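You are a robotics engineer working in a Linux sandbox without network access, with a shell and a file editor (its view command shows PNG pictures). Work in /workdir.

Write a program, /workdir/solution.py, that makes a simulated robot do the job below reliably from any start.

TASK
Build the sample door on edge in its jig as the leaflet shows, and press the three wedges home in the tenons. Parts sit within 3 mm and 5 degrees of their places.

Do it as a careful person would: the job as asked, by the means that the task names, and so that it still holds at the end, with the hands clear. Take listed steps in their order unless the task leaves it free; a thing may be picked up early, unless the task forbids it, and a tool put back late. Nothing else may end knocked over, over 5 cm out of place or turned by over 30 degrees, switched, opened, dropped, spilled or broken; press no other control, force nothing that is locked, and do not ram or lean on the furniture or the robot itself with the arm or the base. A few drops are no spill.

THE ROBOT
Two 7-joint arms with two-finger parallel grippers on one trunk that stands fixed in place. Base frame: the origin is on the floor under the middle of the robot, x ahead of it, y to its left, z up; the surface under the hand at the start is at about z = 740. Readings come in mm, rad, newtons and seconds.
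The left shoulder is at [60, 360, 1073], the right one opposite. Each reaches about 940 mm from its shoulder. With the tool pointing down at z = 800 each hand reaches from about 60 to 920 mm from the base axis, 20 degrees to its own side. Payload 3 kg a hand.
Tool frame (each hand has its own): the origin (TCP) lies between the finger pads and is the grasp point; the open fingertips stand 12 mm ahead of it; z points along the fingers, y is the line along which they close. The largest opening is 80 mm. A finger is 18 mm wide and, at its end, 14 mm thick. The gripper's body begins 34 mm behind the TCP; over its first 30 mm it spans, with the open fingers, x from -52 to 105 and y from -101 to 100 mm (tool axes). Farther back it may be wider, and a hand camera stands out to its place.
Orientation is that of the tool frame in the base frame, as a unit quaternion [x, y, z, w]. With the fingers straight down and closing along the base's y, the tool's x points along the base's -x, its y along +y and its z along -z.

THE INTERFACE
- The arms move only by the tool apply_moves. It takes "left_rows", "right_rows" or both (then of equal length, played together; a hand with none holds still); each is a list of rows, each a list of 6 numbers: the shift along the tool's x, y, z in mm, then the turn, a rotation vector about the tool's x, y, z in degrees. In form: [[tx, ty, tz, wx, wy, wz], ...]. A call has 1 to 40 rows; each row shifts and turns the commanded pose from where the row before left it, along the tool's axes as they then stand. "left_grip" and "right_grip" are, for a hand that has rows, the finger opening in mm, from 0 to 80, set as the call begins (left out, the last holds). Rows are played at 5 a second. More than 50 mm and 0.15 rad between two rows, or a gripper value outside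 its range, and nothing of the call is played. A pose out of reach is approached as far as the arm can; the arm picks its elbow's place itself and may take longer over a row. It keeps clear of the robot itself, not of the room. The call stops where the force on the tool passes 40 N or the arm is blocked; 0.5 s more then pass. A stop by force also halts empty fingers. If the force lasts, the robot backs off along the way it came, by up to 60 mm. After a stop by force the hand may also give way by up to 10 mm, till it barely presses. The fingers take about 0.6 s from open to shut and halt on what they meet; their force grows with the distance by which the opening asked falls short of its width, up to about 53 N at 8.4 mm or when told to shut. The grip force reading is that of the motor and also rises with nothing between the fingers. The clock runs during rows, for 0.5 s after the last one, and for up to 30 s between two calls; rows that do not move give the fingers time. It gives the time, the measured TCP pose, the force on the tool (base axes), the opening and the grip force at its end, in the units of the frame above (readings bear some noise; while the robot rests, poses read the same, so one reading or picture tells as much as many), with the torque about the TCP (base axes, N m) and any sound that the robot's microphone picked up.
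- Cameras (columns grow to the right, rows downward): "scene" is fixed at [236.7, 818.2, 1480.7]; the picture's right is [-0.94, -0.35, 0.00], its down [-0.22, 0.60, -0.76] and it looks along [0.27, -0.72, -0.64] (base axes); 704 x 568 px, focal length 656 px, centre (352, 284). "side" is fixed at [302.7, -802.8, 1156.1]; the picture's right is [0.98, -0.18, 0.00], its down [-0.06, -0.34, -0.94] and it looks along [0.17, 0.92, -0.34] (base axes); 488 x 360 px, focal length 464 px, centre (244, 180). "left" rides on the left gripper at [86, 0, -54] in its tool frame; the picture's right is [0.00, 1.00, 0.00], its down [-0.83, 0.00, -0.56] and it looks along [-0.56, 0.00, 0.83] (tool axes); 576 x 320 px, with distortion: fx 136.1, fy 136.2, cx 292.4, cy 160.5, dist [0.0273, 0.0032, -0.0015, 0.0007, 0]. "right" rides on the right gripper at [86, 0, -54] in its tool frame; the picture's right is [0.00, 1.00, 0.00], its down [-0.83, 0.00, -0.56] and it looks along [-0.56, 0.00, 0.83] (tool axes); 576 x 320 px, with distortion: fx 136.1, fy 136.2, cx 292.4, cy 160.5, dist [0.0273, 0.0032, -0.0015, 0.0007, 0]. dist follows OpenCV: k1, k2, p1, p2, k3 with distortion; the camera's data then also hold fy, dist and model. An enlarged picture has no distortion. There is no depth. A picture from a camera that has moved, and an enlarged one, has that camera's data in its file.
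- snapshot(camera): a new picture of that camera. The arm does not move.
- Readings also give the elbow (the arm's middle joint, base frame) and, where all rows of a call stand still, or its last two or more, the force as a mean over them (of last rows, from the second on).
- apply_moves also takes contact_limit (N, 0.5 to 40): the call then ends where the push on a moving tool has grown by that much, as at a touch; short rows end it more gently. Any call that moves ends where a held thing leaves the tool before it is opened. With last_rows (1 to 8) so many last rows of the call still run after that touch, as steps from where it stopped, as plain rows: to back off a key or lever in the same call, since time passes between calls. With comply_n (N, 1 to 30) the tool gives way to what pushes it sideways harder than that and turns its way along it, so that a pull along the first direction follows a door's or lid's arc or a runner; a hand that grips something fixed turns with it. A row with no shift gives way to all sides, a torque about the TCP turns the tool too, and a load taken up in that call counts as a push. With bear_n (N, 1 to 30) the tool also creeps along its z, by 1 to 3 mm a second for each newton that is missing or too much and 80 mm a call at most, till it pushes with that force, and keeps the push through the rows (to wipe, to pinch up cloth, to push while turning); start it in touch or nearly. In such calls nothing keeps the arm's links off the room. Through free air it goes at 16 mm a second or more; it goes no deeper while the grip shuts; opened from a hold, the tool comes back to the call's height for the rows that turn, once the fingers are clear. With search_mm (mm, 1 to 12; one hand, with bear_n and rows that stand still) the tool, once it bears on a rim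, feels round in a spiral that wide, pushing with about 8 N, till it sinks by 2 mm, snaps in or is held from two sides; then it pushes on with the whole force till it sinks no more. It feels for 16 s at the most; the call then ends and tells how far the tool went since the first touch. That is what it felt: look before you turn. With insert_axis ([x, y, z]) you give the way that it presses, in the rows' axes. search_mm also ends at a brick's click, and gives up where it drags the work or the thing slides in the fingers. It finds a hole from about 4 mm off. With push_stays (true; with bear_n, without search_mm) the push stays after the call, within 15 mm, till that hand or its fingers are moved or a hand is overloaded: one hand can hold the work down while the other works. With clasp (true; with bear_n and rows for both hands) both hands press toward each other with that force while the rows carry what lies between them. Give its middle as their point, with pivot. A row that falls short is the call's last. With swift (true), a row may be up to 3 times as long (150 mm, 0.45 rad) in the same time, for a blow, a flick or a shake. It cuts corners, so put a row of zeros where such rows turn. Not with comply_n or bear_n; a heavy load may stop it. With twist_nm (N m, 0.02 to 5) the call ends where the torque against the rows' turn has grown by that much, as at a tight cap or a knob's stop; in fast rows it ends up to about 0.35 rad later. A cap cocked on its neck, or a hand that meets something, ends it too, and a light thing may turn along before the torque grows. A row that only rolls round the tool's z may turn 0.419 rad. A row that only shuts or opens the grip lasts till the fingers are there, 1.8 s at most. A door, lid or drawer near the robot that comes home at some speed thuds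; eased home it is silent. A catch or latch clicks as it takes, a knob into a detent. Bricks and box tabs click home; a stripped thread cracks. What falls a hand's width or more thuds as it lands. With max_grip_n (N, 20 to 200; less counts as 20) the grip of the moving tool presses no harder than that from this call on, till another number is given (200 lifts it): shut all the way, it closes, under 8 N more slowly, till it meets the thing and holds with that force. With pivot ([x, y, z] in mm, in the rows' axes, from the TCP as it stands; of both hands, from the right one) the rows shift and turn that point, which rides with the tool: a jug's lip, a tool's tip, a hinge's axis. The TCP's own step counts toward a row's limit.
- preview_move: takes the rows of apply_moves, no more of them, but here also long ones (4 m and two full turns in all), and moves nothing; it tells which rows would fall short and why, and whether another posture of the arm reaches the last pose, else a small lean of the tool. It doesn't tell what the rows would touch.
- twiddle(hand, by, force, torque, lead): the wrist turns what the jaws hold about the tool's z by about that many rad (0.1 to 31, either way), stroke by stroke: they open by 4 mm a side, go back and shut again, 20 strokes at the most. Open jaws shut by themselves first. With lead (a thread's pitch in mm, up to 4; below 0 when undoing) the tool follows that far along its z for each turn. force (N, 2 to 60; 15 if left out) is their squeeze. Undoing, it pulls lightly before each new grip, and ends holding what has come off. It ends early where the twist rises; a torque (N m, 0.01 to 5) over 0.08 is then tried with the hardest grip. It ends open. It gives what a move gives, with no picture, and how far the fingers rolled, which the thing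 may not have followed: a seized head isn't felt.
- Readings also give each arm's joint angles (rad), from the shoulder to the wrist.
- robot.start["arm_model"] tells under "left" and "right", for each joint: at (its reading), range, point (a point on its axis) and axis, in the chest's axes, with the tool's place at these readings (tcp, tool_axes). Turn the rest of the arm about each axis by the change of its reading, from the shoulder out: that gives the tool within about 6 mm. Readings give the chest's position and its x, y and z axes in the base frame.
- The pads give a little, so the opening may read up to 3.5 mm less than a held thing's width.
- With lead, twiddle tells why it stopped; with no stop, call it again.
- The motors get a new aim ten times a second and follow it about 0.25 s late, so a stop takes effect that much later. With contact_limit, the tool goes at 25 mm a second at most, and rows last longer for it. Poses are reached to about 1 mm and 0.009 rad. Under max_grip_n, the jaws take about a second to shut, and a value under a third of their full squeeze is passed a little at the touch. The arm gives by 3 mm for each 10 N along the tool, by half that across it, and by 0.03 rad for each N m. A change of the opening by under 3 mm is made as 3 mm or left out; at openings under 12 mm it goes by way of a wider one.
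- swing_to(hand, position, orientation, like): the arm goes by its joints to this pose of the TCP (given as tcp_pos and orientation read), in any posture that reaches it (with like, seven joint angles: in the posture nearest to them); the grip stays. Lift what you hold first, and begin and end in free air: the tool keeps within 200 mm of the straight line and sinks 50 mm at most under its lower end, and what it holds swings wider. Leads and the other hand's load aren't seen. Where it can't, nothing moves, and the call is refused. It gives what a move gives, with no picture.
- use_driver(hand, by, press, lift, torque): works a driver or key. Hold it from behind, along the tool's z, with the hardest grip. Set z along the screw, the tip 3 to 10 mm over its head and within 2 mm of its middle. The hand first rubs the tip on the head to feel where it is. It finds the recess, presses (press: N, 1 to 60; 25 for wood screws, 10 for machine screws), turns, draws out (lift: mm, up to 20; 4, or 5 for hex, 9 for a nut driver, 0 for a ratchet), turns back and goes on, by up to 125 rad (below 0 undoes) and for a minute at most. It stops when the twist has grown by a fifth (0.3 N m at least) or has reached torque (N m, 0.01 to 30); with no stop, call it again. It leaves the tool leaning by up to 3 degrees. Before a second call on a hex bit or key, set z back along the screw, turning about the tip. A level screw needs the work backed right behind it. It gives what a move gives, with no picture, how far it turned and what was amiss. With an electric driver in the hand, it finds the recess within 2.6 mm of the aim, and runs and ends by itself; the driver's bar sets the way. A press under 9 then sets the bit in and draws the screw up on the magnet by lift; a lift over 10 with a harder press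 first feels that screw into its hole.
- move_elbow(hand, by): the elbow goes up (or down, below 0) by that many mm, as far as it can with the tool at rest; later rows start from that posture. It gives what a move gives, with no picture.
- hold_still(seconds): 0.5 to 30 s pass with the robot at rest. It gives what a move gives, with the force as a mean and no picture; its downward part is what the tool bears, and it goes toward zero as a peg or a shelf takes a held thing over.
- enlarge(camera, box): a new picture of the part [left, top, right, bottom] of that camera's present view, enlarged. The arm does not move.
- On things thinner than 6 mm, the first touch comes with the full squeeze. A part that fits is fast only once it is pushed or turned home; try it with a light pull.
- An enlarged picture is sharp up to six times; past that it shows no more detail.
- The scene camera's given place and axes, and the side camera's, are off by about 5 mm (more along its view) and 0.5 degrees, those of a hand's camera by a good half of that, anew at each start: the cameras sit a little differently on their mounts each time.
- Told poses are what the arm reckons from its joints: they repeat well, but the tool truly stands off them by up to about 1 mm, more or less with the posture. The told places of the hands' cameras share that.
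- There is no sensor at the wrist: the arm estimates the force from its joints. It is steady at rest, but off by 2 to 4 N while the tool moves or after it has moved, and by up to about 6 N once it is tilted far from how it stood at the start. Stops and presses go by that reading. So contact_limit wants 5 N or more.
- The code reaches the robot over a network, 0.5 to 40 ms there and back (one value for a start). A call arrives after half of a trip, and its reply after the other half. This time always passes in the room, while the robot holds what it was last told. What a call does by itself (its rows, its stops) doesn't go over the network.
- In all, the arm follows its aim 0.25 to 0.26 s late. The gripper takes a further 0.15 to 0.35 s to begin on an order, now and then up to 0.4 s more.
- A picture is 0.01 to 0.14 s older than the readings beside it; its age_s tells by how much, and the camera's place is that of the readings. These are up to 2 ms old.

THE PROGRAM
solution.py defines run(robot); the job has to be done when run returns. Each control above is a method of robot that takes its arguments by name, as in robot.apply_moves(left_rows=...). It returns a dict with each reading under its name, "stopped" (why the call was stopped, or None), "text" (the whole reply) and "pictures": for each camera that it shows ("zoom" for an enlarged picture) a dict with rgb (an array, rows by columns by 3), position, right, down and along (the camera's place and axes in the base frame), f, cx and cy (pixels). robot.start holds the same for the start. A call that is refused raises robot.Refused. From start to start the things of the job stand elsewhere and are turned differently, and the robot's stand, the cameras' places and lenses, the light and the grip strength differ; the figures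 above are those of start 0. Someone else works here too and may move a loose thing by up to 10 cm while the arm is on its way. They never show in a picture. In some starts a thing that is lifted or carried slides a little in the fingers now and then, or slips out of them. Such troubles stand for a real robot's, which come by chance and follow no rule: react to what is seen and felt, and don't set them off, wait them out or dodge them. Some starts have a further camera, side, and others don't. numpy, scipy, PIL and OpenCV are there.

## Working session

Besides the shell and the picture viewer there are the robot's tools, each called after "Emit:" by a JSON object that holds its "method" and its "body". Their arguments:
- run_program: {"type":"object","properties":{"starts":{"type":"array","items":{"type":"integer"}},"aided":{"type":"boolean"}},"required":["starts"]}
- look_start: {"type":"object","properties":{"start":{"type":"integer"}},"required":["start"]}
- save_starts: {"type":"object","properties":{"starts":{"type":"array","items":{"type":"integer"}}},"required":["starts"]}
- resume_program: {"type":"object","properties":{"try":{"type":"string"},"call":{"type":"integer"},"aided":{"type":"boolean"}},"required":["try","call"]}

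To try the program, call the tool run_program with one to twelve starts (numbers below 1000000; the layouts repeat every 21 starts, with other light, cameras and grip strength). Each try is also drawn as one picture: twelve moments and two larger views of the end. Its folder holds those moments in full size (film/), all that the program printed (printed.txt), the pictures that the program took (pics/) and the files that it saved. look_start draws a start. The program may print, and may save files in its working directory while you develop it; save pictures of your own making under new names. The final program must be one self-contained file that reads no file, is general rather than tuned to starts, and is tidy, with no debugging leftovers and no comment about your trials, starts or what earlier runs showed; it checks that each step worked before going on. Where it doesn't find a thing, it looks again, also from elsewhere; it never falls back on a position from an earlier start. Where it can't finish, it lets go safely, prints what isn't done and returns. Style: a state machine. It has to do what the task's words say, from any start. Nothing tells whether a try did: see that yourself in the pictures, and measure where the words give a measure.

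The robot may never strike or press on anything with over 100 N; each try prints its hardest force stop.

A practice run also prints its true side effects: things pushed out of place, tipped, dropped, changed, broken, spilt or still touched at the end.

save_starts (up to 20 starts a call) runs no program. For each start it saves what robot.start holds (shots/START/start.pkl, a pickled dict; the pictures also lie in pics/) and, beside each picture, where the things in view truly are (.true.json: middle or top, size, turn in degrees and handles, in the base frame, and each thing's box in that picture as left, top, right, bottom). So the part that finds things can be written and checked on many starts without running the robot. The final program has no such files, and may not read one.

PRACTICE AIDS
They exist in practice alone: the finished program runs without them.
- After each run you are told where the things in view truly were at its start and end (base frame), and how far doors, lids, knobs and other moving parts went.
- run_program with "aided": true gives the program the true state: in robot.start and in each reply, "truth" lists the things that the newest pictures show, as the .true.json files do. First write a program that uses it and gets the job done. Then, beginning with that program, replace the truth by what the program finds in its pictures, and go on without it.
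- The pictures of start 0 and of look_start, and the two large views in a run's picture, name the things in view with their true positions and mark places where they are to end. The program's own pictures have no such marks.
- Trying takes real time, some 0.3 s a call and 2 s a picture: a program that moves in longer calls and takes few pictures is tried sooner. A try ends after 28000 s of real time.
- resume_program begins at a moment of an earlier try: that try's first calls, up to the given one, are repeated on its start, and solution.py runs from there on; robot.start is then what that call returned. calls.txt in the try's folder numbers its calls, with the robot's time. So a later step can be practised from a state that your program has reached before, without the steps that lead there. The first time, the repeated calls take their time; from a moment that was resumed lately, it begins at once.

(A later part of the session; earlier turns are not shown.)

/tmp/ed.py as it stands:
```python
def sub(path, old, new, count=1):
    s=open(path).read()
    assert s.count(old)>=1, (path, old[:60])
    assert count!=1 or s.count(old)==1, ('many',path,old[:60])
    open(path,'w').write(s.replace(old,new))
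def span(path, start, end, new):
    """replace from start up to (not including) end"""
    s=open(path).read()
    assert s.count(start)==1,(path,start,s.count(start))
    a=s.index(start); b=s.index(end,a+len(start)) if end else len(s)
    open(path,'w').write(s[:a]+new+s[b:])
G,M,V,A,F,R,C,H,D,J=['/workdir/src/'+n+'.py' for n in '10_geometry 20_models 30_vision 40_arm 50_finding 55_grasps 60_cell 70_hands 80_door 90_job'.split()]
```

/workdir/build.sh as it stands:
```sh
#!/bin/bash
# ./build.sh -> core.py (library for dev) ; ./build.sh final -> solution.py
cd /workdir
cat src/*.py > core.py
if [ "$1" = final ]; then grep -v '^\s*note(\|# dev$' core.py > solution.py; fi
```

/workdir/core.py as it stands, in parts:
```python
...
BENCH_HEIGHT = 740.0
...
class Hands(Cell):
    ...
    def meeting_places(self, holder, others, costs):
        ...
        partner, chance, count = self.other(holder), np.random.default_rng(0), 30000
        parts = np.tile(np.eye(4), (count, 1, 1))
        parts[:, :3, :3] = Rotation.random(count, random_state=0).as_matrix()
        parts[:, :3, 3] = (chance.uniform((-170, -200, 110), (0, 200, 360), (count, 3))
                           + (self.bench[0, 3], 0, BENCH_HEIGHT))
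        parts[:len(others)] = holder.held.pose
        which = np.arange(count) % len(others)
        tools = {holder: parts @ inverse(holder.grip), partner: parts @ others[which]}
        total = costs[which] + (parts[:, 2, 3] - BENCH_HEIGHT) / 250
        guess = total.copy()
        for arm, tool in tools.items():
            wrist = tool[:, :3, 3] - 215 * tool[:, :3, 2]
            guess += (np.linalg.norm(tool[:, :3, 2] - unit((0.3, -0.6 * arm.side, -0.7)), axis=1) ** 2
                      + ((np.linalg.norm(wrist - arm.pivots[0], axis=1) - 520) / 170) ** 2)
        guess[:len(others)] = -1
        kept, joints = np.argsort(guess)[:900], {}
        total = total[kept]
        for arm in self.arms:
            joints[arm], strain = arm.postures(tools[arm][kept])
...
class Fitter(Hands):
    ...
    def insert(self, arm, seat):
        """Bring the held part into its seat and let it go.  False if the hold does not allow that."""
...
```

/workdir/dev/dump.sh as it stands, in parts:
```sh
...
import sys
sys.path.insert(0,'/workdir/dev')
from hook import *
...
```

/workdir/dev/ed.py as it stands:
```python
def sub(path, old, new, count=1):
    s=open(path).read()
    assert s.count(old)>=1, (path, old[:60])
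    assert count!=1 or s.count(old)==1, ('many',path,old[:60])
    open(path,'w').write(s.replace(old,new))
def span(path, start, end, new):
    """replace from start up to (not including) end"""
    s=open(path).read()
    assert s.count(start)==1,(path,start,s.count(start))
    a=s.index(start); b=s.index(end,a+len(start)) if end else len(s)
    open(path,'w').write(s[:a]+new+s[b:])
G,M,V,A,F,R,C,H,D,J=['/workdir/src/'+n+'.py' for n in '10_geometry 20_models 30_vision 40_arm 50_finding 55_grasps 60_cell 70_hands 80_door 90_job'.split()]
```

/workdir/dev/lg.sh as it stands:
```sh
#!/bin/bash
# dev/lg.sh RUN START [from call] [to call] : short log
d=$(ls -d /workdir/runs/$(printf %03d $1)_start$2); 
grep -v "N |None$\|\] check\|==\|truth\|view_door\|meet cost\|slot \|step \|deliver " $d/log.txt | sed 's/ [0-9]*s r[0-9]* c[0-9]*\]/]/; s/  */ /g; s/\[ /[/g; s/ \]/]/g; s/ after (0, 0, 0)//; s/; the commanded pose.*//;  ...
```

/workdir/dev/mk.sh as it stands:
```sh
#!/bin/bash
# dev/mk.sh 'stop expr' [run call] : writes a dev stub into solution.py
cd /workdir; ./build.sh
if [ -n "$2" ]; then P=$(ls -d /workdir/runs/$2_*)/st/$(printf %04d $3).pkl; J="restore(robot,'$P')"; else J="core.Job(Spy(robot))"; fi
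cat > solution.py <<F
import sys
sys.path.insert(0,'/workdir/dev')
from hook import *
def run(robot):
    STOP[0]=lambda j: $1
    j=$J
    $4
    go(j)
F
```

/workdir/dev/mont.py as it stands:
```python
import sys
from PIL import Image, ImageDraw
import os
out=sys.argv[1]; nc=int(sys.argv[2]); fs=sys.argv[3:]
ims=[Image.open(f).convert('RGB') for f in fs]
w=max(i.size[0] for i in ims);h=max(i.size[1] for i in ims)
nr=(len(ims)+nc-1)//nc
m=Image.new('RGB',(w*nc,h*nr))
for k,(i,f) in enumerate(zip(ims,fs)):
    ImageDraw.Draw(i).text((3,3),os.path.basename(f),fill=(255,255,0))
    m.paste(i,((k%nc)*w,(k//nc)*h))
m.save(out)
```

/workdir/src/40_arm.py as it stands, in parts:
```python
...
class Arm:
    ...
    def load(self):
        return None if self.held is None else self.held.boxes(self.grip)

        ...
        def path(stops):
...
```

```bash
cd /workdir; cat dev/exp_pull.py; ls -d runs/*start40 runs/*start19 2>/dev/null; for d in runs/03[89]_start40 runs/040_start40; do echo $d; grep -v "slot\|N |None$" $d/log.txt | cut -c1-200 | tail -25; done; ls shots/19/pics; python3 -c "
import json,glob
for f in glob.glob('shots/19/pics/*scene*.true.json'):
    d=json.load(open(f)); d=d if isinstance(d,list) else d.get('things',d)
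    for t in d:
        if 'rail' in str(t.get('name')) or 'leaf' in str(t.get('name')): print(t)
"
```

```text
from hook import *
from core import *
def plan(j,spots):
    A,B=j.arms; rail=max(j.loose(),key=lambda t:t.pose[2,3]); leaf=j.thing('leaflet')
    g=grasps_of(rail.name); g=g[np.flatnonzero((g.holds[:,2,3]>30)&(g.holds[:,2,2]<-0.85))]
    c,o=j.pick_costs(A,rail,g); i=c.argmin(); pick=Pick(c[i],A,rail,g[i],o[i]); tool=rail.pose@g.poses[i]
    note(f'pick {c[i]} {g.poses[i][:3,3]} z {tool[:3,2]} y {tool[:3,1]} x {tool[:3,0]}')
    L=leaf.pose@turn(Y,np.degrees(np.arctan2(151,265))); root=moved(inverse(L)@rail.pose,(0,0,SHOULDER_LOW)); note(f'root {root}')
    hand=A.boxes(tool,A.postures(tool)[0][0]); room=np.vstack([j.room([leaf]),hand,B.base_box()])
    R=Rotation.random(6000,random_state=0).as_matrix(); R=R[R[:,:,2]@L[:3,0]>0.6]
    for u,v in spots:
        p=moved(L,(0,root[1]+u,root[2]+v)); tools=np.array([frame(r,p)@shift(z=-12) for r in R])
        tools=offset(tools,-L[:3,0]*(np.abs(R[:,:,0]@L[:3,0])*9.3+np.abs(R[:,:,1]@L[:3,0])*14.7)[:,None])
        jt,st=B.postures(tools); gap=B.gaps(tools,room,0,None,jt); gl=B.gaps(offset(tools,-L[:3,0]*5),leaf.boxes(),0,None,jt)
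        cost=np.where((gap>12)&(gl>3),st+2*(1-R[:,:,2]@L[:3,0])-np.minimum(gap,40)/40,np.inf)
        note(f'spot {u} {v} cost {cost.min():.2f} gap {gap[cost.argmin()]:.0f} z {tools[cost.argmin()][:3,2]} maxgap {gap[np.isfinite(st)].max(initial=-99)}')
        if np.isfinite(cost.min()): return pick,tools[cost.argmin()],L,root
def run(robot):
    j=restore(robot,'/workdir/runs/037_start40/st/0054.pkl'); A,B=j.arms
    pick,press,L,root=plan(j,[(-100,0),(-120,0)]); n=L[:3,0]; rail=pick.thing
    tool=rail.pose@pick.grasp.poses
    j.approach(A,rail,offset(tool,-STAND_OFF*way_in(tool)),pick.opening); tool=rail.pose@pick.grasp.poses
    j.close_on(A,rail,tool,way_in(tool),pick.grasp)
    j.set_grip(B,0); pre=offset(press,(0,-60,70))@shift(z=-20); j.travel(B,pre); j.straight(B,offset(press,-10*n))
    a0,fa,fb=A.tool,A.force,B.force
    def show(t):
        note(f'{t} A {to_twist(inverse(a0)@A.tool)*[1,1,1,57,57,57]} f {A.force-fa} open {A.opening} B {(B.tool-press)[:3,3]@n:.1f} f {B.force-fb}')
    show('start')
    j.straight(B,offset(press,2*n),3); show('touch'); d=unit(press[:3,3]-A.tool[:3,3]); p0=B.tool
    for k in range(3,60,3):
        s=j.straight(B,offset(p0,k*d),3); show(f'{k} {s}')
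        if k%12==6 or s: robot.enlarge(camera='scene',box=SC)
        if s: break
    j.straight(B,offset(press,-10*n)); show('back'); robot.enlarge(camera='scene',box=SC)
SC=[430,220,630,380]
if __name__=='__main__':
    j=pickle.load(open('/workdir/runs/037_start40/st/0054.pkl','rb'))
    for t in j.things: t.shape=SHAPES[t.name]
    plan(j,[(-40,0),(-50,0),(-60,0),(-80,0),(-100,0),(-120,0)]); plan(j,[(-50,100),(-100,100),(-150,100)])
runs/008_start19
runs/037_start40
runs/038_start40
runs/039_start40
runs/040_start40
runs/038_start40
[54 0s r23 c1] pick 0.38688721058649883 [ 1.75  0.   67.03] z [ 0.49 -0.1  -0.87] y [-0.09 -0.99  0.06] x [ 0.87 -0.04  0.5 ]
[54 0s r23 c1] root [-0.4  27.69 45.71]
[54 0s r24 c1] spot -100 0 cost 0.32 gap 16 z [ 0.22  0.23 -0.95] maxgap 17.75436265810316
[62 42s r33 c1] confirm lock rail q 0.85 moved [0.6 0.2] #ov/001
[65 48s r38 c1] no way for right
runs/039_start40
[54 0s r0 c1] pick 0.38688721058649883 [ 1.75  0.   67.03] z [ 0.49 -0.1  -0.87] y [-0.09 -0.99  0.06] x [ 0.87 -0.04  0.5 ]
[54 0s r0 c1] root [-0.4  27.69 45.71]
[54 0s r1 c1] spot -100 0 cost 0.32 gap 16 z [ 0.22  0.23 -0.95] maxgap 17.75436265810316
[61 42s r8 c1] confirm lock rail q 0.85 moved [0.7 0.2] #ov/001
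[67 54s r27 c1] start A [ 0. -0. -0.  0.  0.  0.] f [0. 0. 0.] open 8.6 B -10.2 f [0. 0. 0.]
[68 56s r29 c1] touch A [ 0.88  0.31  0.53  0.03  0.   -0.11] f [ 3.1 -1.1  0.4] open 8.6 B 0.6 f [-3.5  0.7  3.4]
[69 57s r31 c1] 3 None A [ 1.29  0.58  0.67  0.2   0.01 -0.3 ] f [ 5.7 -0.9  0.3] open 8.6 B 1.5 f [-6.2  0.9  3.5]
[70 58s r33 c1] 6 None A [ 2.23  0.29  1.2   0.32  0.14 -0.74] f [ 8.8 -0.7  0.1] open 8.6 B 4.6 f [-9.2  1.8  5.6]
[71 59s r35 c1] 9 None A [ 2.68  0.01  1.79  0.52  0.26 -1.03] f [10.7 -1.   0.1] open 8.6 B 6.9 f [-10.7   0.9   6.2]
[72 60s r37 c1] 12 None A [ 3.48 -0.76  2.08  0.75  0.27 -1.44] f [10.5 -1.8 -0.1] open 9.0 B 9.5 f [-10.8   1.6   7.3]
[73 61s r39 c1] 15 None A [ 3.72 -1.18  2.19  0.86  0.41 -1.4 ] f [12.3 -1.4 -0.1] open 9.0 B 10.8 f [-12.9   2.    7.7]
[74 62s r40 c1] 18 None A [ 3.71 -1.54  2.74  1.31  0.28 -1.76] f [12.3 -1.  -0.4] open 9.0 B 15.0 f [-13.1  -0.5   8.1]
[75 62s r42 c1] 21 None A [ 3.97 -1.56  2.89  1.31  0.39 -1.76] f [13.6 -1.7 -0.6] open 9.0 B 16.0 f [-13.7  -0.7   8.8]
[76 63s r44 c1] 24 None A [ 3.56 -1.76  2.98  1.53  0.27 -1.71] f [12.2 -1.  -0.6] open 9.4 B 18.7 f [-13.   -1.    8.5]
[77 64s r45 c1] 27 None A [ 3.44 -2.07  3.12  1.66  0.16 -1.79] f [12.5 -0.1 -0.5] open 9.8 B 21.3 f [-13.3  -1.7   8.1]
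[78 65s r46 c1] 30 None A [ 3.12 -2.34  3.03  1.8   0.16 -1.87] f [12.   0.1 -0.7] open 10.1 B 24.2 f [-12.2  -2.6   7.7]
[79 66s r48 c1] 33 None A [ 3.2  -2.45  3.07  1.83  0.17 -1.98] f [12.1  0.  -0.7] open 10.1 B 25.1 f [-12.6  -1.8   8.8]
[80 67s r49 c1] 36 None A [ 2.97 -2.64  3.04  1.83  0.17 -1.98] f [11.9  0.3 -0.8] open 10.5 B 28.4 f [-13.1  -1.9   7.4]
[81 67s r50 c1] 39 None A [ 2.92 -2.75  3.11  1.94  0.16 -1.95] f [12.3 -0.1 -0.5] open 10.5 B 30.3 f [-12.1  -1.9   7. ]
[82 68s r52 c1] 42 None A [ 2.92 -2.65  3.12  1.94  0.16 -1.95] f [12.2  0.6 -0.6] open 10.5 B 31.3 f [-18.4  -2.5   9.2]
[83 69s r54 c1] 45 None A [ 2.92 -2.75  3.11  1.94  0.16 -1.95] f [13.1 -0.3 -0.6] open 10.5 B 31.7 f [-24.6  -1.3  12.7]
[84 70s r55 c1]    > apply_moves stopped in row 2 (right hand): the force on the tool passed its limit at 45 N (the readings are from after the stop); the commanded pose is now the measured one |None
[84 70s r55 c1] 48 stopped in row 2 (right hand): the force on the tool passed its limit at 45 N (the readings are from after the stop); the commanded pose is now the measured one A [ 5.32 -4.83  4.82
[85 71s r58 c1] back A [ 3.81 -2.97  2.92  2.77  0.   -1.97] f [-1.2 -0.2  1.1] open 8.6 B -7.4 f [ 1.5 -1.2 -2. ]
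runs/040_start40
[54 0s r0 c0] pick inf [  0.    0.  -60.5] z [-0.86  0.11  0.5 ]
[60 54s r15 c0]    > apply_moves left hand out of reach, approached as far as the arm can: row 13 (row 13: the arm is stretched; short by 9.0 mm and 0.017 rad) |None
[61 54s r16 c0]    > apply_moves left hand out of reach, approached as far as the arm can: row 1 (row 1: the arm is stretched; short by 8.0 mm and 0.017 rad) |None
000_left.json
000_left.png
000_left.true.json
000_right.json
000_right.png
000_right.true.json
000_scene.json
000_scene.png
000_scene.true.json
000_side.json
000_side.png
000_side.true.json
{'name': 'end rail', 'centre': [740.0, -7.0, 758.0], 'size': [36.0, 22.0, 177.0], 'yaw': 147.0, 'tilt': 90, 'foot_top_z': [740.0, 776.0], 'box': [453, 294, 516, 391]}
{'name': 'lock rail', 'centre': [743.0, 111.0, 818.0], 'size': [36.0, 22.0, 177.0], 'yaw': -179.0, 'tilt': 60, 'foot_top_z': [758.0, 879.0], 'box': [469, 208, 564, 297]}
{'name': 'end rail', 'centre': [819.0, 432.0, 751.0], 'size': [36.0, 22.0, 177.0], 'yaw': -120.0, 'tilt': 90, 'foot_top_z': [740.0, 762.0], 'box': [562, 147, 640, 200]}
{'name': 'leaflet', 'centre': [872.0, 67.0, 873.0], 'size': [420.0, 193.0, 265.0], 'yaw': -97.0, 'tilt': 0, 'foot_top_z': [740.0, 1005.0], 'box': [463, 147, 704, 498]}
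```

```bash
cd /workdir; ls runs/039_start40/pics runs/037_start40/ov | head -40; ls runs/040_start40 runs/040_start40/pics; python3 - <<'EOF'
import cv2
a=cv2.imread('shots/19/pics/000_scene.png')[170:400,400:704]; b=cv2.imread('shots/19/pics/000_left.png'); c=cv2.imread('shots/19/pics/000_side.png')
import numpy as np
a=cv2.resize(a,None,fx=3,fy=3,interpolation=cv2.INTER_CUBIC)
cv2.imwrite('/tmp/a.png',a)
EOF
```

```text
runs/037_start40/ov:
001.jpg
002.jpg
003.jpg
004.jpg
005.jpg
006.jpg
007.jpg
008.jpg
009.jpg
010.jpg
011.jpg
012.jpg
013.jpg
014.jpg
015.jpg
016.jpg
017.jpg
018.jpg
019.jpg
020.jpg
021.jpg
022.jpg
023.jpg
024.jpg
025.jpg
026.jpg
027.jpg
028.jpg
029.jpg
030.jpg
031.jpg
032.jpg
033.jpg
034.jpg
035.jpg
036.jpg

runs/039_start40/pics:
061_zoom.json
runs/040_start40:
calls.txt
film
film.png
log.txt
ov
pics
printed.txt
quiet.txt
solution.py
st

runs/040_start40/pics:
061_zoom.json
061_zoom.png
```

View /tmp/a.png

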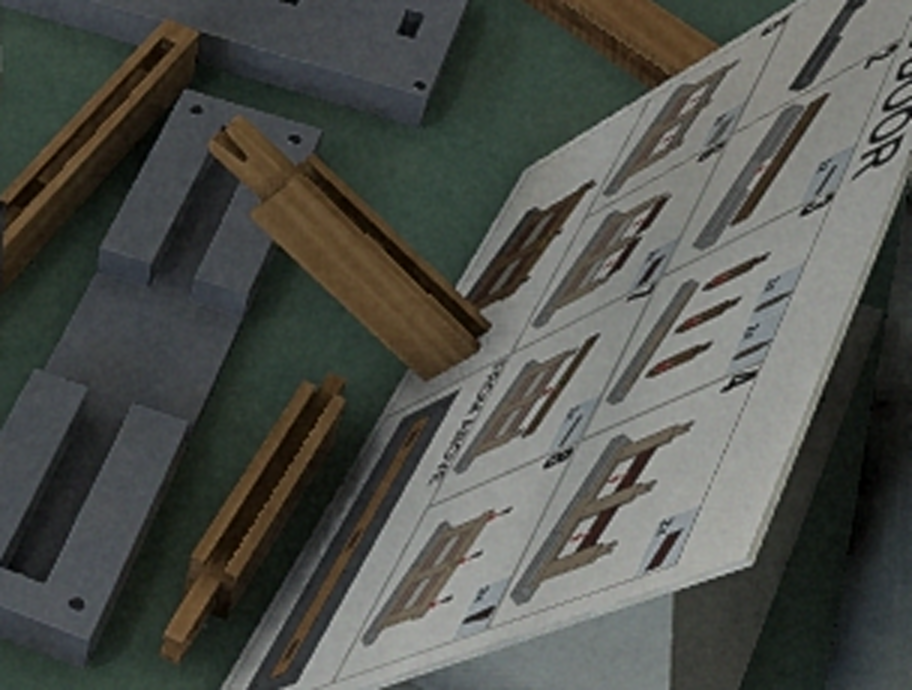

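```bash
cd /workdir; cat > /tmp/e5.py <<'EOF'
import sys; sys.path.insert(0,'/workdir/dev')
from ed import *
sub(H,'''        total = costs[which] + (parts[:, 2, 3] - BENCH_HEIGHT) / 250
''','''        total = costs[which] + (parts[:, 2, 3] - BENCH_HEIGHT) / 250
        total += ((parts[:, 0, 3] - self.bench[0, 3] + 125) / 100) ** 2     # best over the open bench before the jig
''')
EOF
python3 /tmp/e5.py; ./build.sh; export OMP_NUM_THREADS=1; (python3 dev/fake.py 0 1 2 3 4 8 > /tmp/o1.txt 2>&1) & (python3 dev/fake.py 11 12 13 14 15 17 > /tmp/o2.txt 2>&1); wait; cat /tmp/o1.txt /tmp/o2.txt | cut -c1-200; ls -d runs/0[3-4]* | sed 's/runs\///' | awk -F_start '{printf "%s:%d ",$1,$2%21}'
```

```text
0 OK calls 237 cpu 48 drops 0 {'slide': 1, 'put_aside': 0, 'search': 0, 'recover': 0} passes 3 worst 2.1 []
1 OK calls 250 cpu 52 drops 0 {'slide': 0, 'put_aside': 2, 'search': 0, 'recover': 0} passes 3 worst 2.0 []
2 OK calls 258 cpu 50 drops 0 {'slide': 0, 'put_aside': 2, 'search': 0, 'recover': 0} passes 4 worst 3.3 []
3 OK calls 246 cpu 45 drops 0 {'slide': 1, 'put_aside': 1, 'search': 0, 'recover': 0} passes 3 worst 2.8 []
4 OK calls 261 cpu 52 drops 0 {'slide': 0, 'put_aside': 3, 'search': 0, 'recover': 0} passes 3 worst 1.9 []
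8 OK calls 248 cpu 42 drops 0 {'slide': 0, 'put_aside': 1, 'search': 0, 'recover': 0} passes 3 worst 1.3 []
11 OK calls 249 cpu 57 drops 0 {'slide': 0, 'put_aside': 2, 'search': 0, 'recover': 0} passes 3 worst 2.9 []
12 OK calls 227 cpu 49 drops 0 {'slide': 0, 'put_aside': 0, 'search': 0, 'recover': 0} passes 3 worst 1.4 []
13 OK calls 246 cpu 52 drops 0 {'slide': 1, 'put_aside': 1, 'search': 0, 'recover': 0} passes 3 worst 2.4 []
14 OK calls 285 cpu 53 drops 0 {'slide': 1, 'put_aside': 3, 'search': 0, 'recover': 0} passes 3 worst 1.3 []
15 OK calls 256 cpu 56 drops 0 {'slide': 1, 'put_aside': 1, 'search': 0, 'recover': 0} passes 4 worst 1.3 []
17 OK calls 237 cpu 48 drops 0 {'slide': 0, 'put_aside': 1, 'search': 0, 'recover': 0} passes 3 worst 2.8 []
030:3 031:12 032:7 032:9 032:10 033:9 034:10 035:8 035:11 035:14 035:15 036:11 037:16 037:17 037:18 037:19 038:19 039:19 040:19 041:13 041:0 041:1 041:12 042:13 042:14 042:15 042:0 043:4 043:5 043:6 043:8 044:7 044:9 044:5 044:8 045:8 046:8 047:8 048:8 049:5 
```

```bash
cd /workdir; rm -rf src_ctx12; cp -r src src_ctx12; dev/mk.sh "NOW[1]>2200"; cat solution.py
```

```text
import sys
sys.path.insert(0,'/workdir/dev')
from hook import *
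def run(robot):
    STOP[0]=lambda j: NOW[1]>2200
    j=core.Job(Spy(robot))
    
    go(j)
```

Emit:
{"method": "run_program", "body": {"starts": [107,108,109,116,122]}}

```text
start 107: the program ran to its end; ended at 1345 s after 1046 calls; force stops 0; side effects: none; picture: runs/050_start107/film.png
truly, at the start (base frame, mm): hinge stile middle [506.0, -80.0, 758.0], turned -90.0 degrees; lock stile middle [467.0, -148.0, 758.0], turned -89.0 degrees; end rail middle [715.0, 218.0, 751.0], turned -176.0 degrees; lock rail middle [489.0, -115.0, 787.0], turned -73.0 degrees; end rail middle [384.0, 109.0, 751.0], turned 110.0 degrees; red door board middle [451.0, -380.0, 767.0], turned -90.0 degrees; red door board middle [583.0, -380.0, 767.0], turned -90.0 degrees; white door board middle [539.0, -380.0, 767.0], turned -90.0 degrees; white door board middle [671.0, -380.0, 767.0], turned -90.0 degrees; red door board middle [495.0, -380.0, 767.0], turned -90.0 degrees; red door board middle [627.0, -380.0, 767.0], turned -90.0 degrees; tenon wedge middle [518.0, 325.0, 763.0], turned -90.0 degrees; tenon wedge middle [566.0, 325.0, 763.0], turned -90.0 degrees; tenon wedge middle [614.0, 325.0, 763.0], turned -90.0 degrees
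truly, at the end (base frame, mm): hinge stile middle [606.0, -80.0, 766.0], turned -90.0 degrees; lock stile middle [607.0, -81.0, 922.0], turned -90.0 degrees; end rail middle [606.0, 51.0, 853.0], turned -90.0 degrees; lock rail middle [606.0, -81.0, 853.0], turned 90.0 degrees; end rail middle [607.0, -213.0, 853.0], turned 90.0 degrees; red door board middle [606.0, -15.0, 887.0], turned -90.0 degrees; red door board middle [606.0, -15.0, 800.0], turned 90.0 degrees; white door board middle [606.0, -147.0, 843.0], turned 90.0 degrees; white door board middle [606.0, -15.0, 843.0], turned -90.0 degrees; red door board middle [606.0, -147.0, 887.0], turned -90.0 degrees; red door board middle [606.0, -147.0, 800.0], turned 90.0 degrees; tenon wedge middle [606.0, -81.0, 943.0], turned -90.0 degrees; tenon wedge middle [607.0, -213.0, 943.0], turned 90.0 degrees; tenon wedge middle [607.0, 51.0, 943.0], turned -90.0 degrees
Trouble in state fetch: the hinge stile has left the fingers
Trouble in state fetch: the end rail has left the fingers
Trouble in state deliver: the rail's side cannot be made out
Trouble in state fetch: the red board has left the fingers
Trouble in state recover: the right hand was stopped as it rose: stopped in row 1 (right hand): the held thing left the tool; the commanded pose is now the measured one
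Trouble in state fit_in: the white board has left the fingers
Trouble in state fetch: the fingers did not get the white board
Trouble in state fit_in: the wedge has left the fingers
Trouble in state fetch: the wedge is not where it was
The door is built and wedged.

start 108: the program ran to its end; ended at 985 s after 683 calls; force stops 0; side effects: none; picture: runs/050_start108/film.png
truly, at the start (base frame, mm): hinge stile middle [633.0, -26.0, 758.0], turned 98.0 degrees; lock stile middle [497.0, -48.0, 758.0], turned -100.0 degrees; end rail middle [804.0, 41.0, 758.0], turned -163.0 degrees; lock rail middle [784.0, 378.0, 751.0], turned 16.0 degrees; end rail middle [843.0, 192.0, 751.0], turned -40.0 degrees; red door board middle [551.0, -380.0, 767.0], turned -90.0 degrees; red door board middle [683.0, -380.0, 767.0], turned -90.0 degrees; white door board middle [639.0, -380.0, 767.0], turned -90.0 degrees; white door board middle [771.0, -380.0, 767.0], turned -90.0 degrees; red door board middle [595.0, -380.0, 767.0], turned -90.0 degrees; red door board middle [727.0, -380.0, 767.0], turned -90.0 degrees; tenon wedge middle [618.0, 325.0, 763.0], turned -90.0 degrees; tenon wedge middle [666.0, 325.0, 763.0], turned -90.0 degrees; tenon wedge middle [714.0, 325.0, 763.0], turned -90.0 degrees
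truly, at the end (base frame, mm): hinge stile middle [706.0, -81.0, 766.0], turned 90.0 degrees; lock stile middle [706.0, -81.0, 922.0], turned -90.0 degrees; end rail middle [706.0, 51.0, 853.0], turned -90.0 degrees; lock rail middle [706.0, -81.0, 853.0], turned 90.0 degrees; end rail middle [706.0, -213.0, 853.0], turned 90.0 degrees; red door board middle [706.0, -147.0, 800.0], turned -90.0 degrees; red door board middle [706.0, -14.0, 800.0], turned -90.0 degrees; white door board middle [706.0, -147.0, 843.0], turned 90.0 degrees; white door board middle [706.0, -15.0, 843.0], turned 90.0 degrees; red door board middle [707.0, -15.0, 887.0], turned 90.0 degrees; red door board middle [706.0, -147.0, 887.0], turned 90.0 degrees; tenon wedge middle [706.0, -213.0, 943.0], turned 90.0 degrees; tenon wedge middle [706.0, -81.0, 943.0], turned -90.0 degrees; tenon wedge middle [706.0, 51.0, 943.0], turned -90.0 degrees
The door is built and wedged.

start 109: the program ran to its end; ended at 858 s after 607 calls; force stops 0; side effects: none; picture: runs/050_start109/film.png
truly, at the start (base frame, mm): hinge stile middle [516.0, -2.0, 758.0], turned 104.0 degrees; lock stile middle [400.0, 19.0, 758.0], turned 95.0 degrees; end rail middle [718.0, 230.0, 763.0], turned -93.0 degrees; lock rail middle [685.0, 149.0, 758.0], turned -107.0 degrees; end rail middle [671.0, 276.0, 775.0], turned -87.0 degrees; red door board middle [451.0, -280.0, 767.0], turned -90.0 degrees; red door board middle [583.0, -280.0, 767.0], turned -90.0 degrees; white door board middle [539.0, -280.0, 767.0], turned -90.0 degrees; white door board middle [671.0, -280.0, 767.0], turned -90.0 degrees; red door board middle [495.0, -280.0, 767.0], turned -90.0 degrees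; red door board middle [627.0, -280.0, 767.0], turned -90.0 degrees; tenon wedge middle [518.0, 425.0, 763.0], turned -90.0 degrees; tenon wedge middle [566.0, 425.0, 763.0], turned -90.0 degrees; tenon wedge middle [614.0, 425.0, 763.0], turned -90.0 degrees; leaflet middle [827.0, -36.0, 873.0], turned -88.0 degrees; mitred side middle [571.0, -533.0, 751.0], turned 0.0 degrees
truly, at the end (base frame, mm): hinge stile middle [606.0, 20.0, 766.0], turned 90.0 degrees; lock stile middle [606.0, 20.0, 922.0], turned 90.0 degrees; end rail middle [606.0, 152.0, 853.0], turned -90.0 degrees; lock rail middle [607.0, 20.0, 853.0], turned 90.0 degrees; end rail middle [606.0, -112.0, 853.0], turned 90.0 degrees; red door board middle [606.0, 85.0, 887.0], turned -90.0 degrees; red door board middle [606.0, -46.0, 800.0], turned -90.0 degrees; white door board middle [606.0, 86.0, 843.0], turned -90.0 degrees; white door board middle [606.0, -47.0, 843.0], turned -90.0 degrees; red door board middle [606.0, -47.0, 887.0], turned -90.0 degrees; red door board middle [606.0, 86.0, 800.0], turned -90.0 degrees; tenon wedge middle [606.0, -112.0, 943.0], turned -89.0 degrees; tenon wedge middle [607.0, 20.0, 943.0], turned -89.0 degrees; tenon wedge middle [606.0, 152.0, 943.0], turned -90.0 degrees
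The door is built and wedged.

start 116: the program ran to its end; ended at 1018 s after 879 calls; force stops 0; side effects: none; picture: runs/050_start116/film.png
truly, at the start (base frame, mm): hinge stile middle [573.0, 69.0, 758.0], turned -93.0 degrees; lock stile middle [424.0, 41.0, 758.0], turned 94.0 degrees; end rail middle [665.0, 449.0, 751.0], turned 160.0 degrees; lock rail middle [291.0, 412.0, 751.0], turned 164.0 degrees; end rail middle [305.0, 169.0, 751.0], turned -5.0 degrees; red door board middle [351.0, -230.0, 767.0], turned -90.0 degrees; red door board middle [483.0, -230.0, 767.0], turned -90.0 degrees; white door board middle [439.0, -230.0, 767.0], turned -90.0 degrees; white door board middle [571.0, -230.0, 767.0], turned -90.0 degrees; red door board middle [395.0, -230.0, 767.0], turned -90.0 degrees; red door board middle [527.0, -230.0, 767.0], turned -90.0 degrees; tenon wedge middle [418.0, 475.0, 763.0], turned -90.0 degrees; tenon wedge middle [466.0, 475.0, 763.0], turned -90.0 degrees; tenon wedge middle [514.0, 475.0, 763.0], turned -90.0 degrees; leaflet middle [721.0, 124.0, 873.0], turned -90.0 degrees; mitred side middle [471.0, -483.0, 751.0], turned 0.0 degrees
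truly, at the end (base frame, mm): hinge stile middle [506.0, 70.0, 766.0], turned -90.0 degrees; lock stile middle [506.0, 69.0, 922.0], turned 90.0 degrees; end rail middle [506.0, -63.0, 853.0], turned 90.0 degrees; lock rail middle [506.0, 69.0, 853.0], turned 90.0 degrees; end rail middle [506.0, 201.0, 853.0], turned -90.0 degrees; red door board middle [506.0, 3.0, 887.0], turned -90.0 degrees; red door board middle [506.0, 135.0, 800.0], turned -90.0 degrees; white door board middle [506.0, 135.0, 843.0], turned -90.0 degrees; white door board middle [506.0, 3.0, 843.0], turned -90.0 degrees; red door board middle [506.0, 135.0, 887.0], turned -90.0 degrees; red door board middle [506.0, 3.0, 800.0], turned -90.0 degrees; tenon wedge middle [506.0, -63.0, 943.0], turned -90.0 degrees; tenon wedge middle [506.0, 69.0, 943.0], turned -90.0 degrees; tenon wedge middle [506.0, 201.0, 943.0], turned -90.0 degrees; mitred side middle [471.0, -483.0, 751.0], turned 0.0 degrees; mitred side middle [471.0, -547.0, 751.0], turned 180.0 degrees
Trouble in state fetch: the lock rail is not where it was
Trouble in state fetch: the lock rail is not where it was
Trouble in state fetch: the lock rail is not where it was
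The door is built and wedged.

start 122: the program ran to its end; ended at 770 s after 559 calls; force stops 0; side effects: none; picture: runs/050_start122/film.png
truly, at the start (base frame, mm): hinge stile middle [676.0, 49.0, 758.0], turned 84.0 degrees; lock stile middle [394.0, -169.0, 758.0], turned 80.0 degrees; end rail middle [562.0, 529.0, 751.0], turned 95.0 degrees; lock rail middle [450.0, 176.0, 751.0], turned 88.0 degrees; end rail middle [446.0, 276.0, 751.0], turned 90.0 degrees; red door board middle [451.0, -230.0, 767.0], turned -90.0 degrees; red door board middle [583.0, -230.0, 767.0], turned -90.0 degrees; white door board middle [539.0, -230.0, 767.0], turned -90.0 degrees; white door board middle [671.0, -230.0, 767.0], turned -90.0 degrees; red door board middle [495.0, -230.0, 767.0], turned -90.0 degrees; red door board middle [627.0, -230.0, 767.0], turned -90.0 degrees; tenon wedge middle [518.0, 475.0, 763.0], turned -90.0 degrees; tenon wedge middle [566.0, 475.0, 763.0], turned -90.0 degrees; tenon wedge middle [614.0, 475.0, 763.0], turned -90.0 degrees; leaflet middle [826.0, 63.0, 873.0], turned -92.0 degrees; mitred side middle [571.0, -483.0, 751.0], turned 0.0 degrees
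truly, at the end (base frame, mm): hinge stile middle [606.0, 70.0, 766.0], turned 90.0 degrees; lock stile middle [606.0, 70.0, 922.0], turned 90.0 degrees; end rail middle [606.0, 202.0, 853.0], turned -90.0 degrees; lock rail middle [606.0, 70.0, 853.0], turned 90.0 degrees; end rail middle [607.0, -62.0, 853.0], turned 90.0 degrees; red door board middle [607.0, 136.0, 887.0], turned -90.0 degrees; red door board middle [606.0, 136.0, 800.0], turned -90.0 degrees; white door board middle [606.0, 136.0, 843.0], turned -90.0 degrees; white door board middle [606.0, 4.0, 843.0], turned -90.0 degrees; red door board middle [606.0, 4.0, 887.0], turned -90.0 degrees; red door board middle [606.0, 4.0, 800.0], turned -90.0 degrees; tenon wedge middle [607.0, -62.0, 943.0], turned -89.0 degrees; tenon wedge middle [606.0, 70.0, 943.0], turned -90.0 degrees; tenon wedge middle [606.0, 202.0, 943.0], turned -90.0 degrees
The door is built and wedged.
```

```bash
cd /workdir; dev/lg.sh 50 116 | grep -n "TROUBLE\|fetch\|confirm\|found\|drag\|missing" | head -50 | cut -c1-190
```

```text
2:[56] found hinge stile 0.79 [572.89 68.71 758.39] [-0. 0.01 1.]
3:[56] found lock stile 0.73 [423.87 41.51 758.46] [-0. 0. 1.]
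4:[56] found end rail 0.67 [666.06 449.9 752.33] [-0.03 1. 0.]
5:[56] found lock rail 0.77 [304.03 169.91 751.66] [0. -1. -0.]
6:[56] found lock rail 0.75 [290.67 413.63 751.76] [0. -1. -0.]
7:[56] missing []
8:[56] fetch lock stile at [423.87 41.51 758.46] left cost 0.0 grasp [-0. 0. 7.] z [0. 0. -1.] width 22.0 opening 48.0
9:[65] confirm lock stile q 0.86 moved [1.7 0.1] #001
12:[78] fetch hinge stile at [572.89 68.71 758.39] left cost 2.2 grasp [-0. -1.98 18.29] z [0.22 -0.01 -0.98] width 25.6 opening 51.6
13:[84] confirm hinge stile q 0.75 moved [1. 0.4] #003
20:[107] fetch end rail at [666.06 449.9 752.33] left cost 0.9 grasp [0. 10.5 -10.] z [0.03 -0.01 -1.] width 36.0 opening 62.0
21:[112] confirm end rail q 0.79 moved [2. 1.7] #008
72:[201] fetch lock rail at [304.03 169.91 751.66] right cost 0.9 grasp [0. -7. -80.] z [-0. 0. -1.] width 22.0 opening 48.0
73:[206] confirm lock rail q 0.88 moved [2.2 0.1] #017
84:[253] fetch lock rail at [290.67 413.63 751.76] left cost 2.7 grasp [0. -9.09 -40.25] z [-0.14 -0.48 -0.87] width 36.0 opening 62.0
85:[257] confirm lock rail q 0.19 moved [1.4 0.2] #026
86:[257] TROUBLE the lock rail is not where it was
88:[298] found lock stile 0.72 [365.84 40.56 758.41] [-0. -0. 1.]
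89:[298] found lock rail 0.72 [290.72 413.67 751.99] [-0. -1. -0.]
90:[298] missing []
91:[298] fetch lock rail at [290.72 413.67 751.99] left cost 2.9 grasp [0. -6.06 -38.5] z [-0.13 -0.48 -0.87] width 36.0 opening 62.0
92:[304] confirm lock rail q 0.18 moved [1.2 0.2] #027
93:[304] TROUBLE the lock rail is not where it was
95:[408] found lock stile 0.71 [365.78 40.58 758.34] [-0. -0. 1.]
96:[408] found lock rail 0.72 [290.77 413.69 752.19] [0. -1. -0.]
97:[408] missing []
98:[408] fetch lock rail at [290.77 413.69 752.19] left cost 2.7 grasp [0. -9.09 -40.25] z [-0.14 -0.48 -0.87] width 36.0 opening 62.0
99:[412] confirm lock rail q 0.18 moved [1.1 0.3] #028
100:[412] TROUBLE the lock rail is not where it was
102:[516] found lock stile 0.73 [365.8 40.44 758.33] [0. 0. 1.]
103:[516] found lock rail 0.71 [290.77 413.42 752.34] [0. -1. -0.]
104:[516] missing []
105:[516] fetch lock rail at [290.77 413.42 752.34] left cost 2.9 grasp [0. -6.06 -38.5] z [-0.13 -0.48 -0.87] width 36.0 opening 62.0
106:[521] confirm lock rail q 0.85 moved [1.2 0.3] #029
126:[586] fetch red board at [526.84 -230.37 766.34] right cost 0.2 grasp [-16. 0. 20.] z [-0.01 -0. -1.] width 9.0 opening 35.0
127:[591] confirm red board q 0.83 moved [2.4 0.8] #038
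134:[613] fetch red board at [482.52 -230.12 766.41] left cost 0.4 grasp [16. 0. 23.5] z [-0.01 -0. -1.] width 9.0 opening 35.0
135:[620] confirm red board q 0.72 moved [1.5 0.4] #043
142:[642] fetch white board at [570.95 -230.78 766.55] right cost 0.0 grasp [-16. 0. 16.5] z [-0.01 0. -1.] width 9.0 opening 35.0
143:[648] confirm white board q 0.86 moved [2. 0.7] #048
150:[670] fetch white board at [438.23 -230.51 767.22] left cost 0.2 grasp [8. 0. 20.] z [-0.01 -0. -1.] width 9.0 opening 35.0
151:[678] confirm white board q 0.69 moved [3.1 0.7] #053
158:[701] fetch red board at [394.19 -230.5 767.07] left cost 0.2 grasp [8. 0. 20.] z [-0.01 0. -1.] width 9.0 opening 35.0
159:[705] confirm red board q 0.70 moved [1.6 0.4] #058
166:[730] fetch red board at [350.2 -230.32 767.13] left cost 0.0 grasp [0. 0. 16.5] z [-0. -0. -1.] width 9.0 opening 35.0
167:[734] confirm red board q 0.69 moved [3.2 0.3] #063
174:[757] fetch lock stile at [365.8 40.44 758.33] left cost 0.0 grasp [-0. 0. 3.5] z [-0. 0. -1.] width 22.0 opening 48.0
175:[763] confirm lock stile q 0.86 moved [1.6 0.3] #068
188:[797] fetch wedge at [514.35 476.36 763.92] left cost 0.4 grasp [0. 0. 15.] z [0.01 0. -1.] width 8.6 opening 34.6
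189:[801] confirm wedge q 0.71 moved [1.8 0.3] #075
```

```bash
cd /workdir; dev/lg.sh 50 107 | grep -B5 -A4 "TROUBLE" | grep -v "found lock stile\|leaflet" | cut -c1-170 | head -110
```

```text
[87] grip lock stile q 0.82 opening 22.0 change [0.02 -0.84 0.42 -0.01 -0.05 0.33] #004
[92] > apply_moves stopped in row 4 (left hand): the force on the tool changed by as much as was asked
[94] fetch hinge stile at [506.22 -80.86 757.78] right cost 0.0 grasp [-0. 0. 3.5] z [0. -0. -1.] width 22.0 opening 48.0
[103] confirm hinge stile q 0.85 moved [0.7 0.5] #005
[107] > apply_moves stopped in row 3 (right hand): the held thing left the tool
[107] TROUBLE the hinge stile has left the fingers
[151] found hinge stile 0.75 [507.95 -81.49 757.81] [-0. 0.01 1.]
[151] found end rail 0.77 [384.26 108.43 750.87] [0. 1. -0.]
--
[291] lowered drop 0.0 at [0.33 1.2 -1.26 -0.14 -0.14 -0.06] force [-2.4 1.2 10.5]
[299] seen end rail -132.0 q 0.75 colour 1.00 84 off [-0.22 -0.12 0.95 0.07 0.26 -0.16]
[299] fetch end rail at [716.08 217.35 751.17] left cost 2.3 grasp [0. 10.14 66.72] z [0.03 -0.26 -0.97] width 22.0 opening 36.0
[304] confirm end rail q 0.86 moved [1. 0.6] #029
[308] > apply_moves stopped in row 3 (left hand): the held thing left the tool
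[308] TROUBLE the end rail has left the fingers
[349] found end rail 0.70 [726.79 216.67 751.2] [-0.02 1. 0.]
[349] missing []
--
[361] fetch end rail at [734.43 227.83 750.92] left cost 2.4 grasp [-1.2 11.44 38.] z [-0.1 0. -0.99] width 37.8 opening 51.8
[366] confirm end rail q 0.92 moved [0.7 0.4] #032
[373] grip end rail q 0.64 opening 35.8 change [-0.01 -0.4 0.02 0.06 -0.26 0.71] #033
[378] groove side 1 q 0.68 n 31 dark [0.43 0.44 0.45] #034
[386] groove side -1 q 0.15 n 31 dark [0.02 0.04 0.06] #035
[386] TROUBLE the rail's side cannot be made out
[389] grip end rail q 0.80 opening 35.4 change [0.37 0.02 0.6 0.72 -2.21 -0.3] #036
[394] groove side 1 q 0.77 n 31 dark [0.52 0.54 0.58] #037
[399] groove side -1 q 0.45 n 31 dark [0.06 0.08 0.08] #038
[406] pass_on q 0.76 moved [1.3 1.1] #039
--
[449] entered 0 None at [-0.48 -0.18 -0.13 0.19 -0.12 -0.03] force [1.1 -1.3 -0.2]
[450] lowered drop 54.0 at [-0.16 0.81 0.29 -0.21 -0.28 0.19] force [0.6 -0.4 -0.4]
[458] seen red board -66.0 q 0.72 colour 0.95 65 off [-0. 0.01 0.06 -0.01 -0.13 -0.05]
[458] fetch red board at [582.93 -380.88 766.27] right cost 0.2 grasp [-16. 0. 20.] z [0. 0. -1.] width 9.0 opening 35.0
[462] confirm red board q 0.77 moved [1.8 0.6] #049
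[465] TROUBLE the red board has left the fingers
[466] > apply_moves stopped in row 1 (right hand): the held thing left the tool
[466] TROUBLE the right hand was stopped as it rose: stopped in row 1 (right hand): the held thing left the tool
[508] missing []
[508] fetch red board at [582.65 -380.57 766.1] right cost 0.2 grasp [16. 0. 20.] z [-0. -0. -1.] width 9.0 opening 35.0
--
[534] seen red board 66.0 q 0.56 colour 0.88 41 off [-0. -0.05 0.28 0. -0.02 -0.01]
[534] fetch white board at [670.66 -381.55 766.26] right cost 0.0 grasp [16. 0. 16.5] z [-0. -0. -1.] width 9.0 opening 35.0
[539] confirm white board q 0.66 moved [2.7 0.8] #055
[545] grip white board q 0.62 opening 8.3 change [0.18 -0.08 -0. -0.21 0.17 0.1] #056
[547] > apply_moves stopped in row 5 (right hand): the held thing left the tool
[547] TROUBLE the white board has left the fingers
[592] found white board 0.52 [635.38 -377.74 760.29] [0.01 -1. 0.01]
[592] missing []
--
[610] lowered drop 12.0 at [-0.69 0.71 0.89 0.2 0.05 -0.14] force [0.5 -0.5 -0.7]
[618] seen white board -66.0 q 0.73 colour 1.00 54 off [-0. 0.49 0.76 0.59 -0.02 0.02]
[618] fetch white board at [635.38 -377.74 760.29] right cost 1.1 grasp [40. -10.5 0.] z [0.02 -0.01 -1.] width 43.4 opening 69.4
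[622] flat 0.56 against 0.82 gap 3.0
[622] confirm white board q 0.82 moved [3.7 1.2] #062
[626] TROUBLE the fingers did not get the white board
[670] found white board 0.48 [565.01 -374.27 760.35] [-0.01 -1. 0.]
[670] missing []
--
[829] seen wedge 132.0 q 0.66 colour 1.00 46 off [-0.47 -0.31 0.7 0.05 -0.1 0.03]
[829] fetch wedge at [566.85 324.67 762.48] left cost 0.4 grasp [0. 0. 15.] z [0. 0. -1.] width 8.6 opening 34.6
[834] confirm wedge q 0.74 moved [0.9 0.2] #090
[839] grip wedge q 0.77 opening 7.8 change [-0.02 -0.13 -0.35 -0.02 -0.12 -0.01] #091
[841] > apply_moves heard: thud, thud stopped in row 11 (left hand): the held thing left the tool
[841] TROUBLE the wedge has left the fingers
[881] found wedge 0.56 [576.66 276.94 757.24] [0.71 -0.01 -0.7]
[881] missing []
[881] fetch wedge at [518.78 324.52 762.37] left cost 0.4 grasp [0. 0. 15.] z [0. 0. -1.] width 8.6 opening 34.6
--
[929] confirm wedge q 0.59 moved [0.7 0.4] #099
[934] grip wedge q 0.67 opening 7.6 change [1.17 -0.18 1.13 -0.01 9.97 -0.08] #100
[938] > apply_moves stopped in row 4 (left hand): the force on the tool changed by as much as was asked
[940] fetch wedge at [691.89 339.36 750.41] left cost 0.6 grasp [6.76 0. 9.81] z [0.07 -0.25 -0.97] width 8.6 opening 34.6
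[944] confirm wedge q 0.42 moved [0.5 0.2] #101
[944] TROUBLE the wedge is not where it was
[982] found wedge 0.74 [694.13 335.34 744.15] [0.99 0.02 0.12]
[982] missing []
[982] fetch wedge at [694.13 335.34 744.15] left cost 1.3 grasp [10.14 0. 15.72] z [0.05 -0.13 -0.99] width 8.6 opening 34.6
```

```bash
cd /workdir; python3 dev/mont.py /tmp/m.png 1 runs/050_start116/ov/026.jpg runs/050_start116/ov/029.jpg runs/050_start107/ov/062.jpg; dev/lg.sh 50 107 880 945 | cut -c1-200
```

```text
[881] leaflet 0.88 moved [5.6 0.8]
[881] found wedge 0.56 [576.66 276.94 757.24] [0.71 -0.01 -0.7]
[881] missing []
[881] fetch wedge at [518.78 324.52 762.37] left cost 0.4 grasp [0. 0. 15.] z [0. 0. -1.] width 8.6 opening 34.6
[887] confirm wedge q 0.69 moved [0.6 0.3] #092
[892] grip wedge q 0.78 opening 7.8 change [-0.1 -0.28 -0.28 0.08 -0.11 -0.02] #093
[898] grip wedge q 0.81 opening 7.8 change [-0.94 -0.03 3.01 0.02 0.07 -0.] #094
[898] line_up wedge 0.0 left error [0.49 1.63 -0.29 0.18 0.03 0.08] #095
[899] entered 0 None at [0.39 0.11 -0.36 -0.12 -0.41 0.12] force [-1.9 -0.3 -0.5]
[900] lowered drop 0.0 at [-0.87 0.72 -0.25 0.04 -0.07 -0.12] force [-1.2 1. 10.6]
[901] > apply_moves heard: snap |snap
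[901] pressed at [-1.68 1.91 0.65 -0.44 -0.24 -0.12] force [-2.1 3.1 31.4]
[909] seen wedge 0.0 q 0.74 colour 1.00 46 off [0.16 -0.2 1.06 0.05 0.06 0.]
[909] fetch wedge at [576.66 276.94 757.24] left cost 0.6 grasp [6.06 0. 4.5] z [-0.02 -0.25 -0.97] width 8.6 opening 34.6
[914] confirm wedge q 0.75 moved [1. 0.3] #097
[919] grip wedge q 0.78 opening 7.8 change [0.06 -0.23 0.18 -0.07 0.04 0.06] #098
[923] > apply_moves stopped in row 4 (left hand): the force on the tool changed by as much as was asked
[925] fetch wedge at [692.06 338.69 749.58] left cost 0.6 grasp [7. 0. 0.] z [-0. -0.01 -1.] width 8.6 opening 34.6
[929] confirm wedge q 0.59 moved [0.7 0.4] #099
[934] grip wedge q 0.67 opening 7.6 change [1.17 -0.18 1.13 -0.01 9.97 -0.08] #100
[938] > apply_moves stopped in row 4 (left hand): the force on the tool changed by as much as was asked
[940] fetch wedge at [691.89 339.36 750.41] left cost 0.6 grasp [6.76 0. 9.81] z [0.07 -0.25 -0.97] width 8.6 opening 34.6
[944] confirm wedge q 0.42 moved [0.5 0.2] #101
[944] TROUBLE the wedge is not where it was
```

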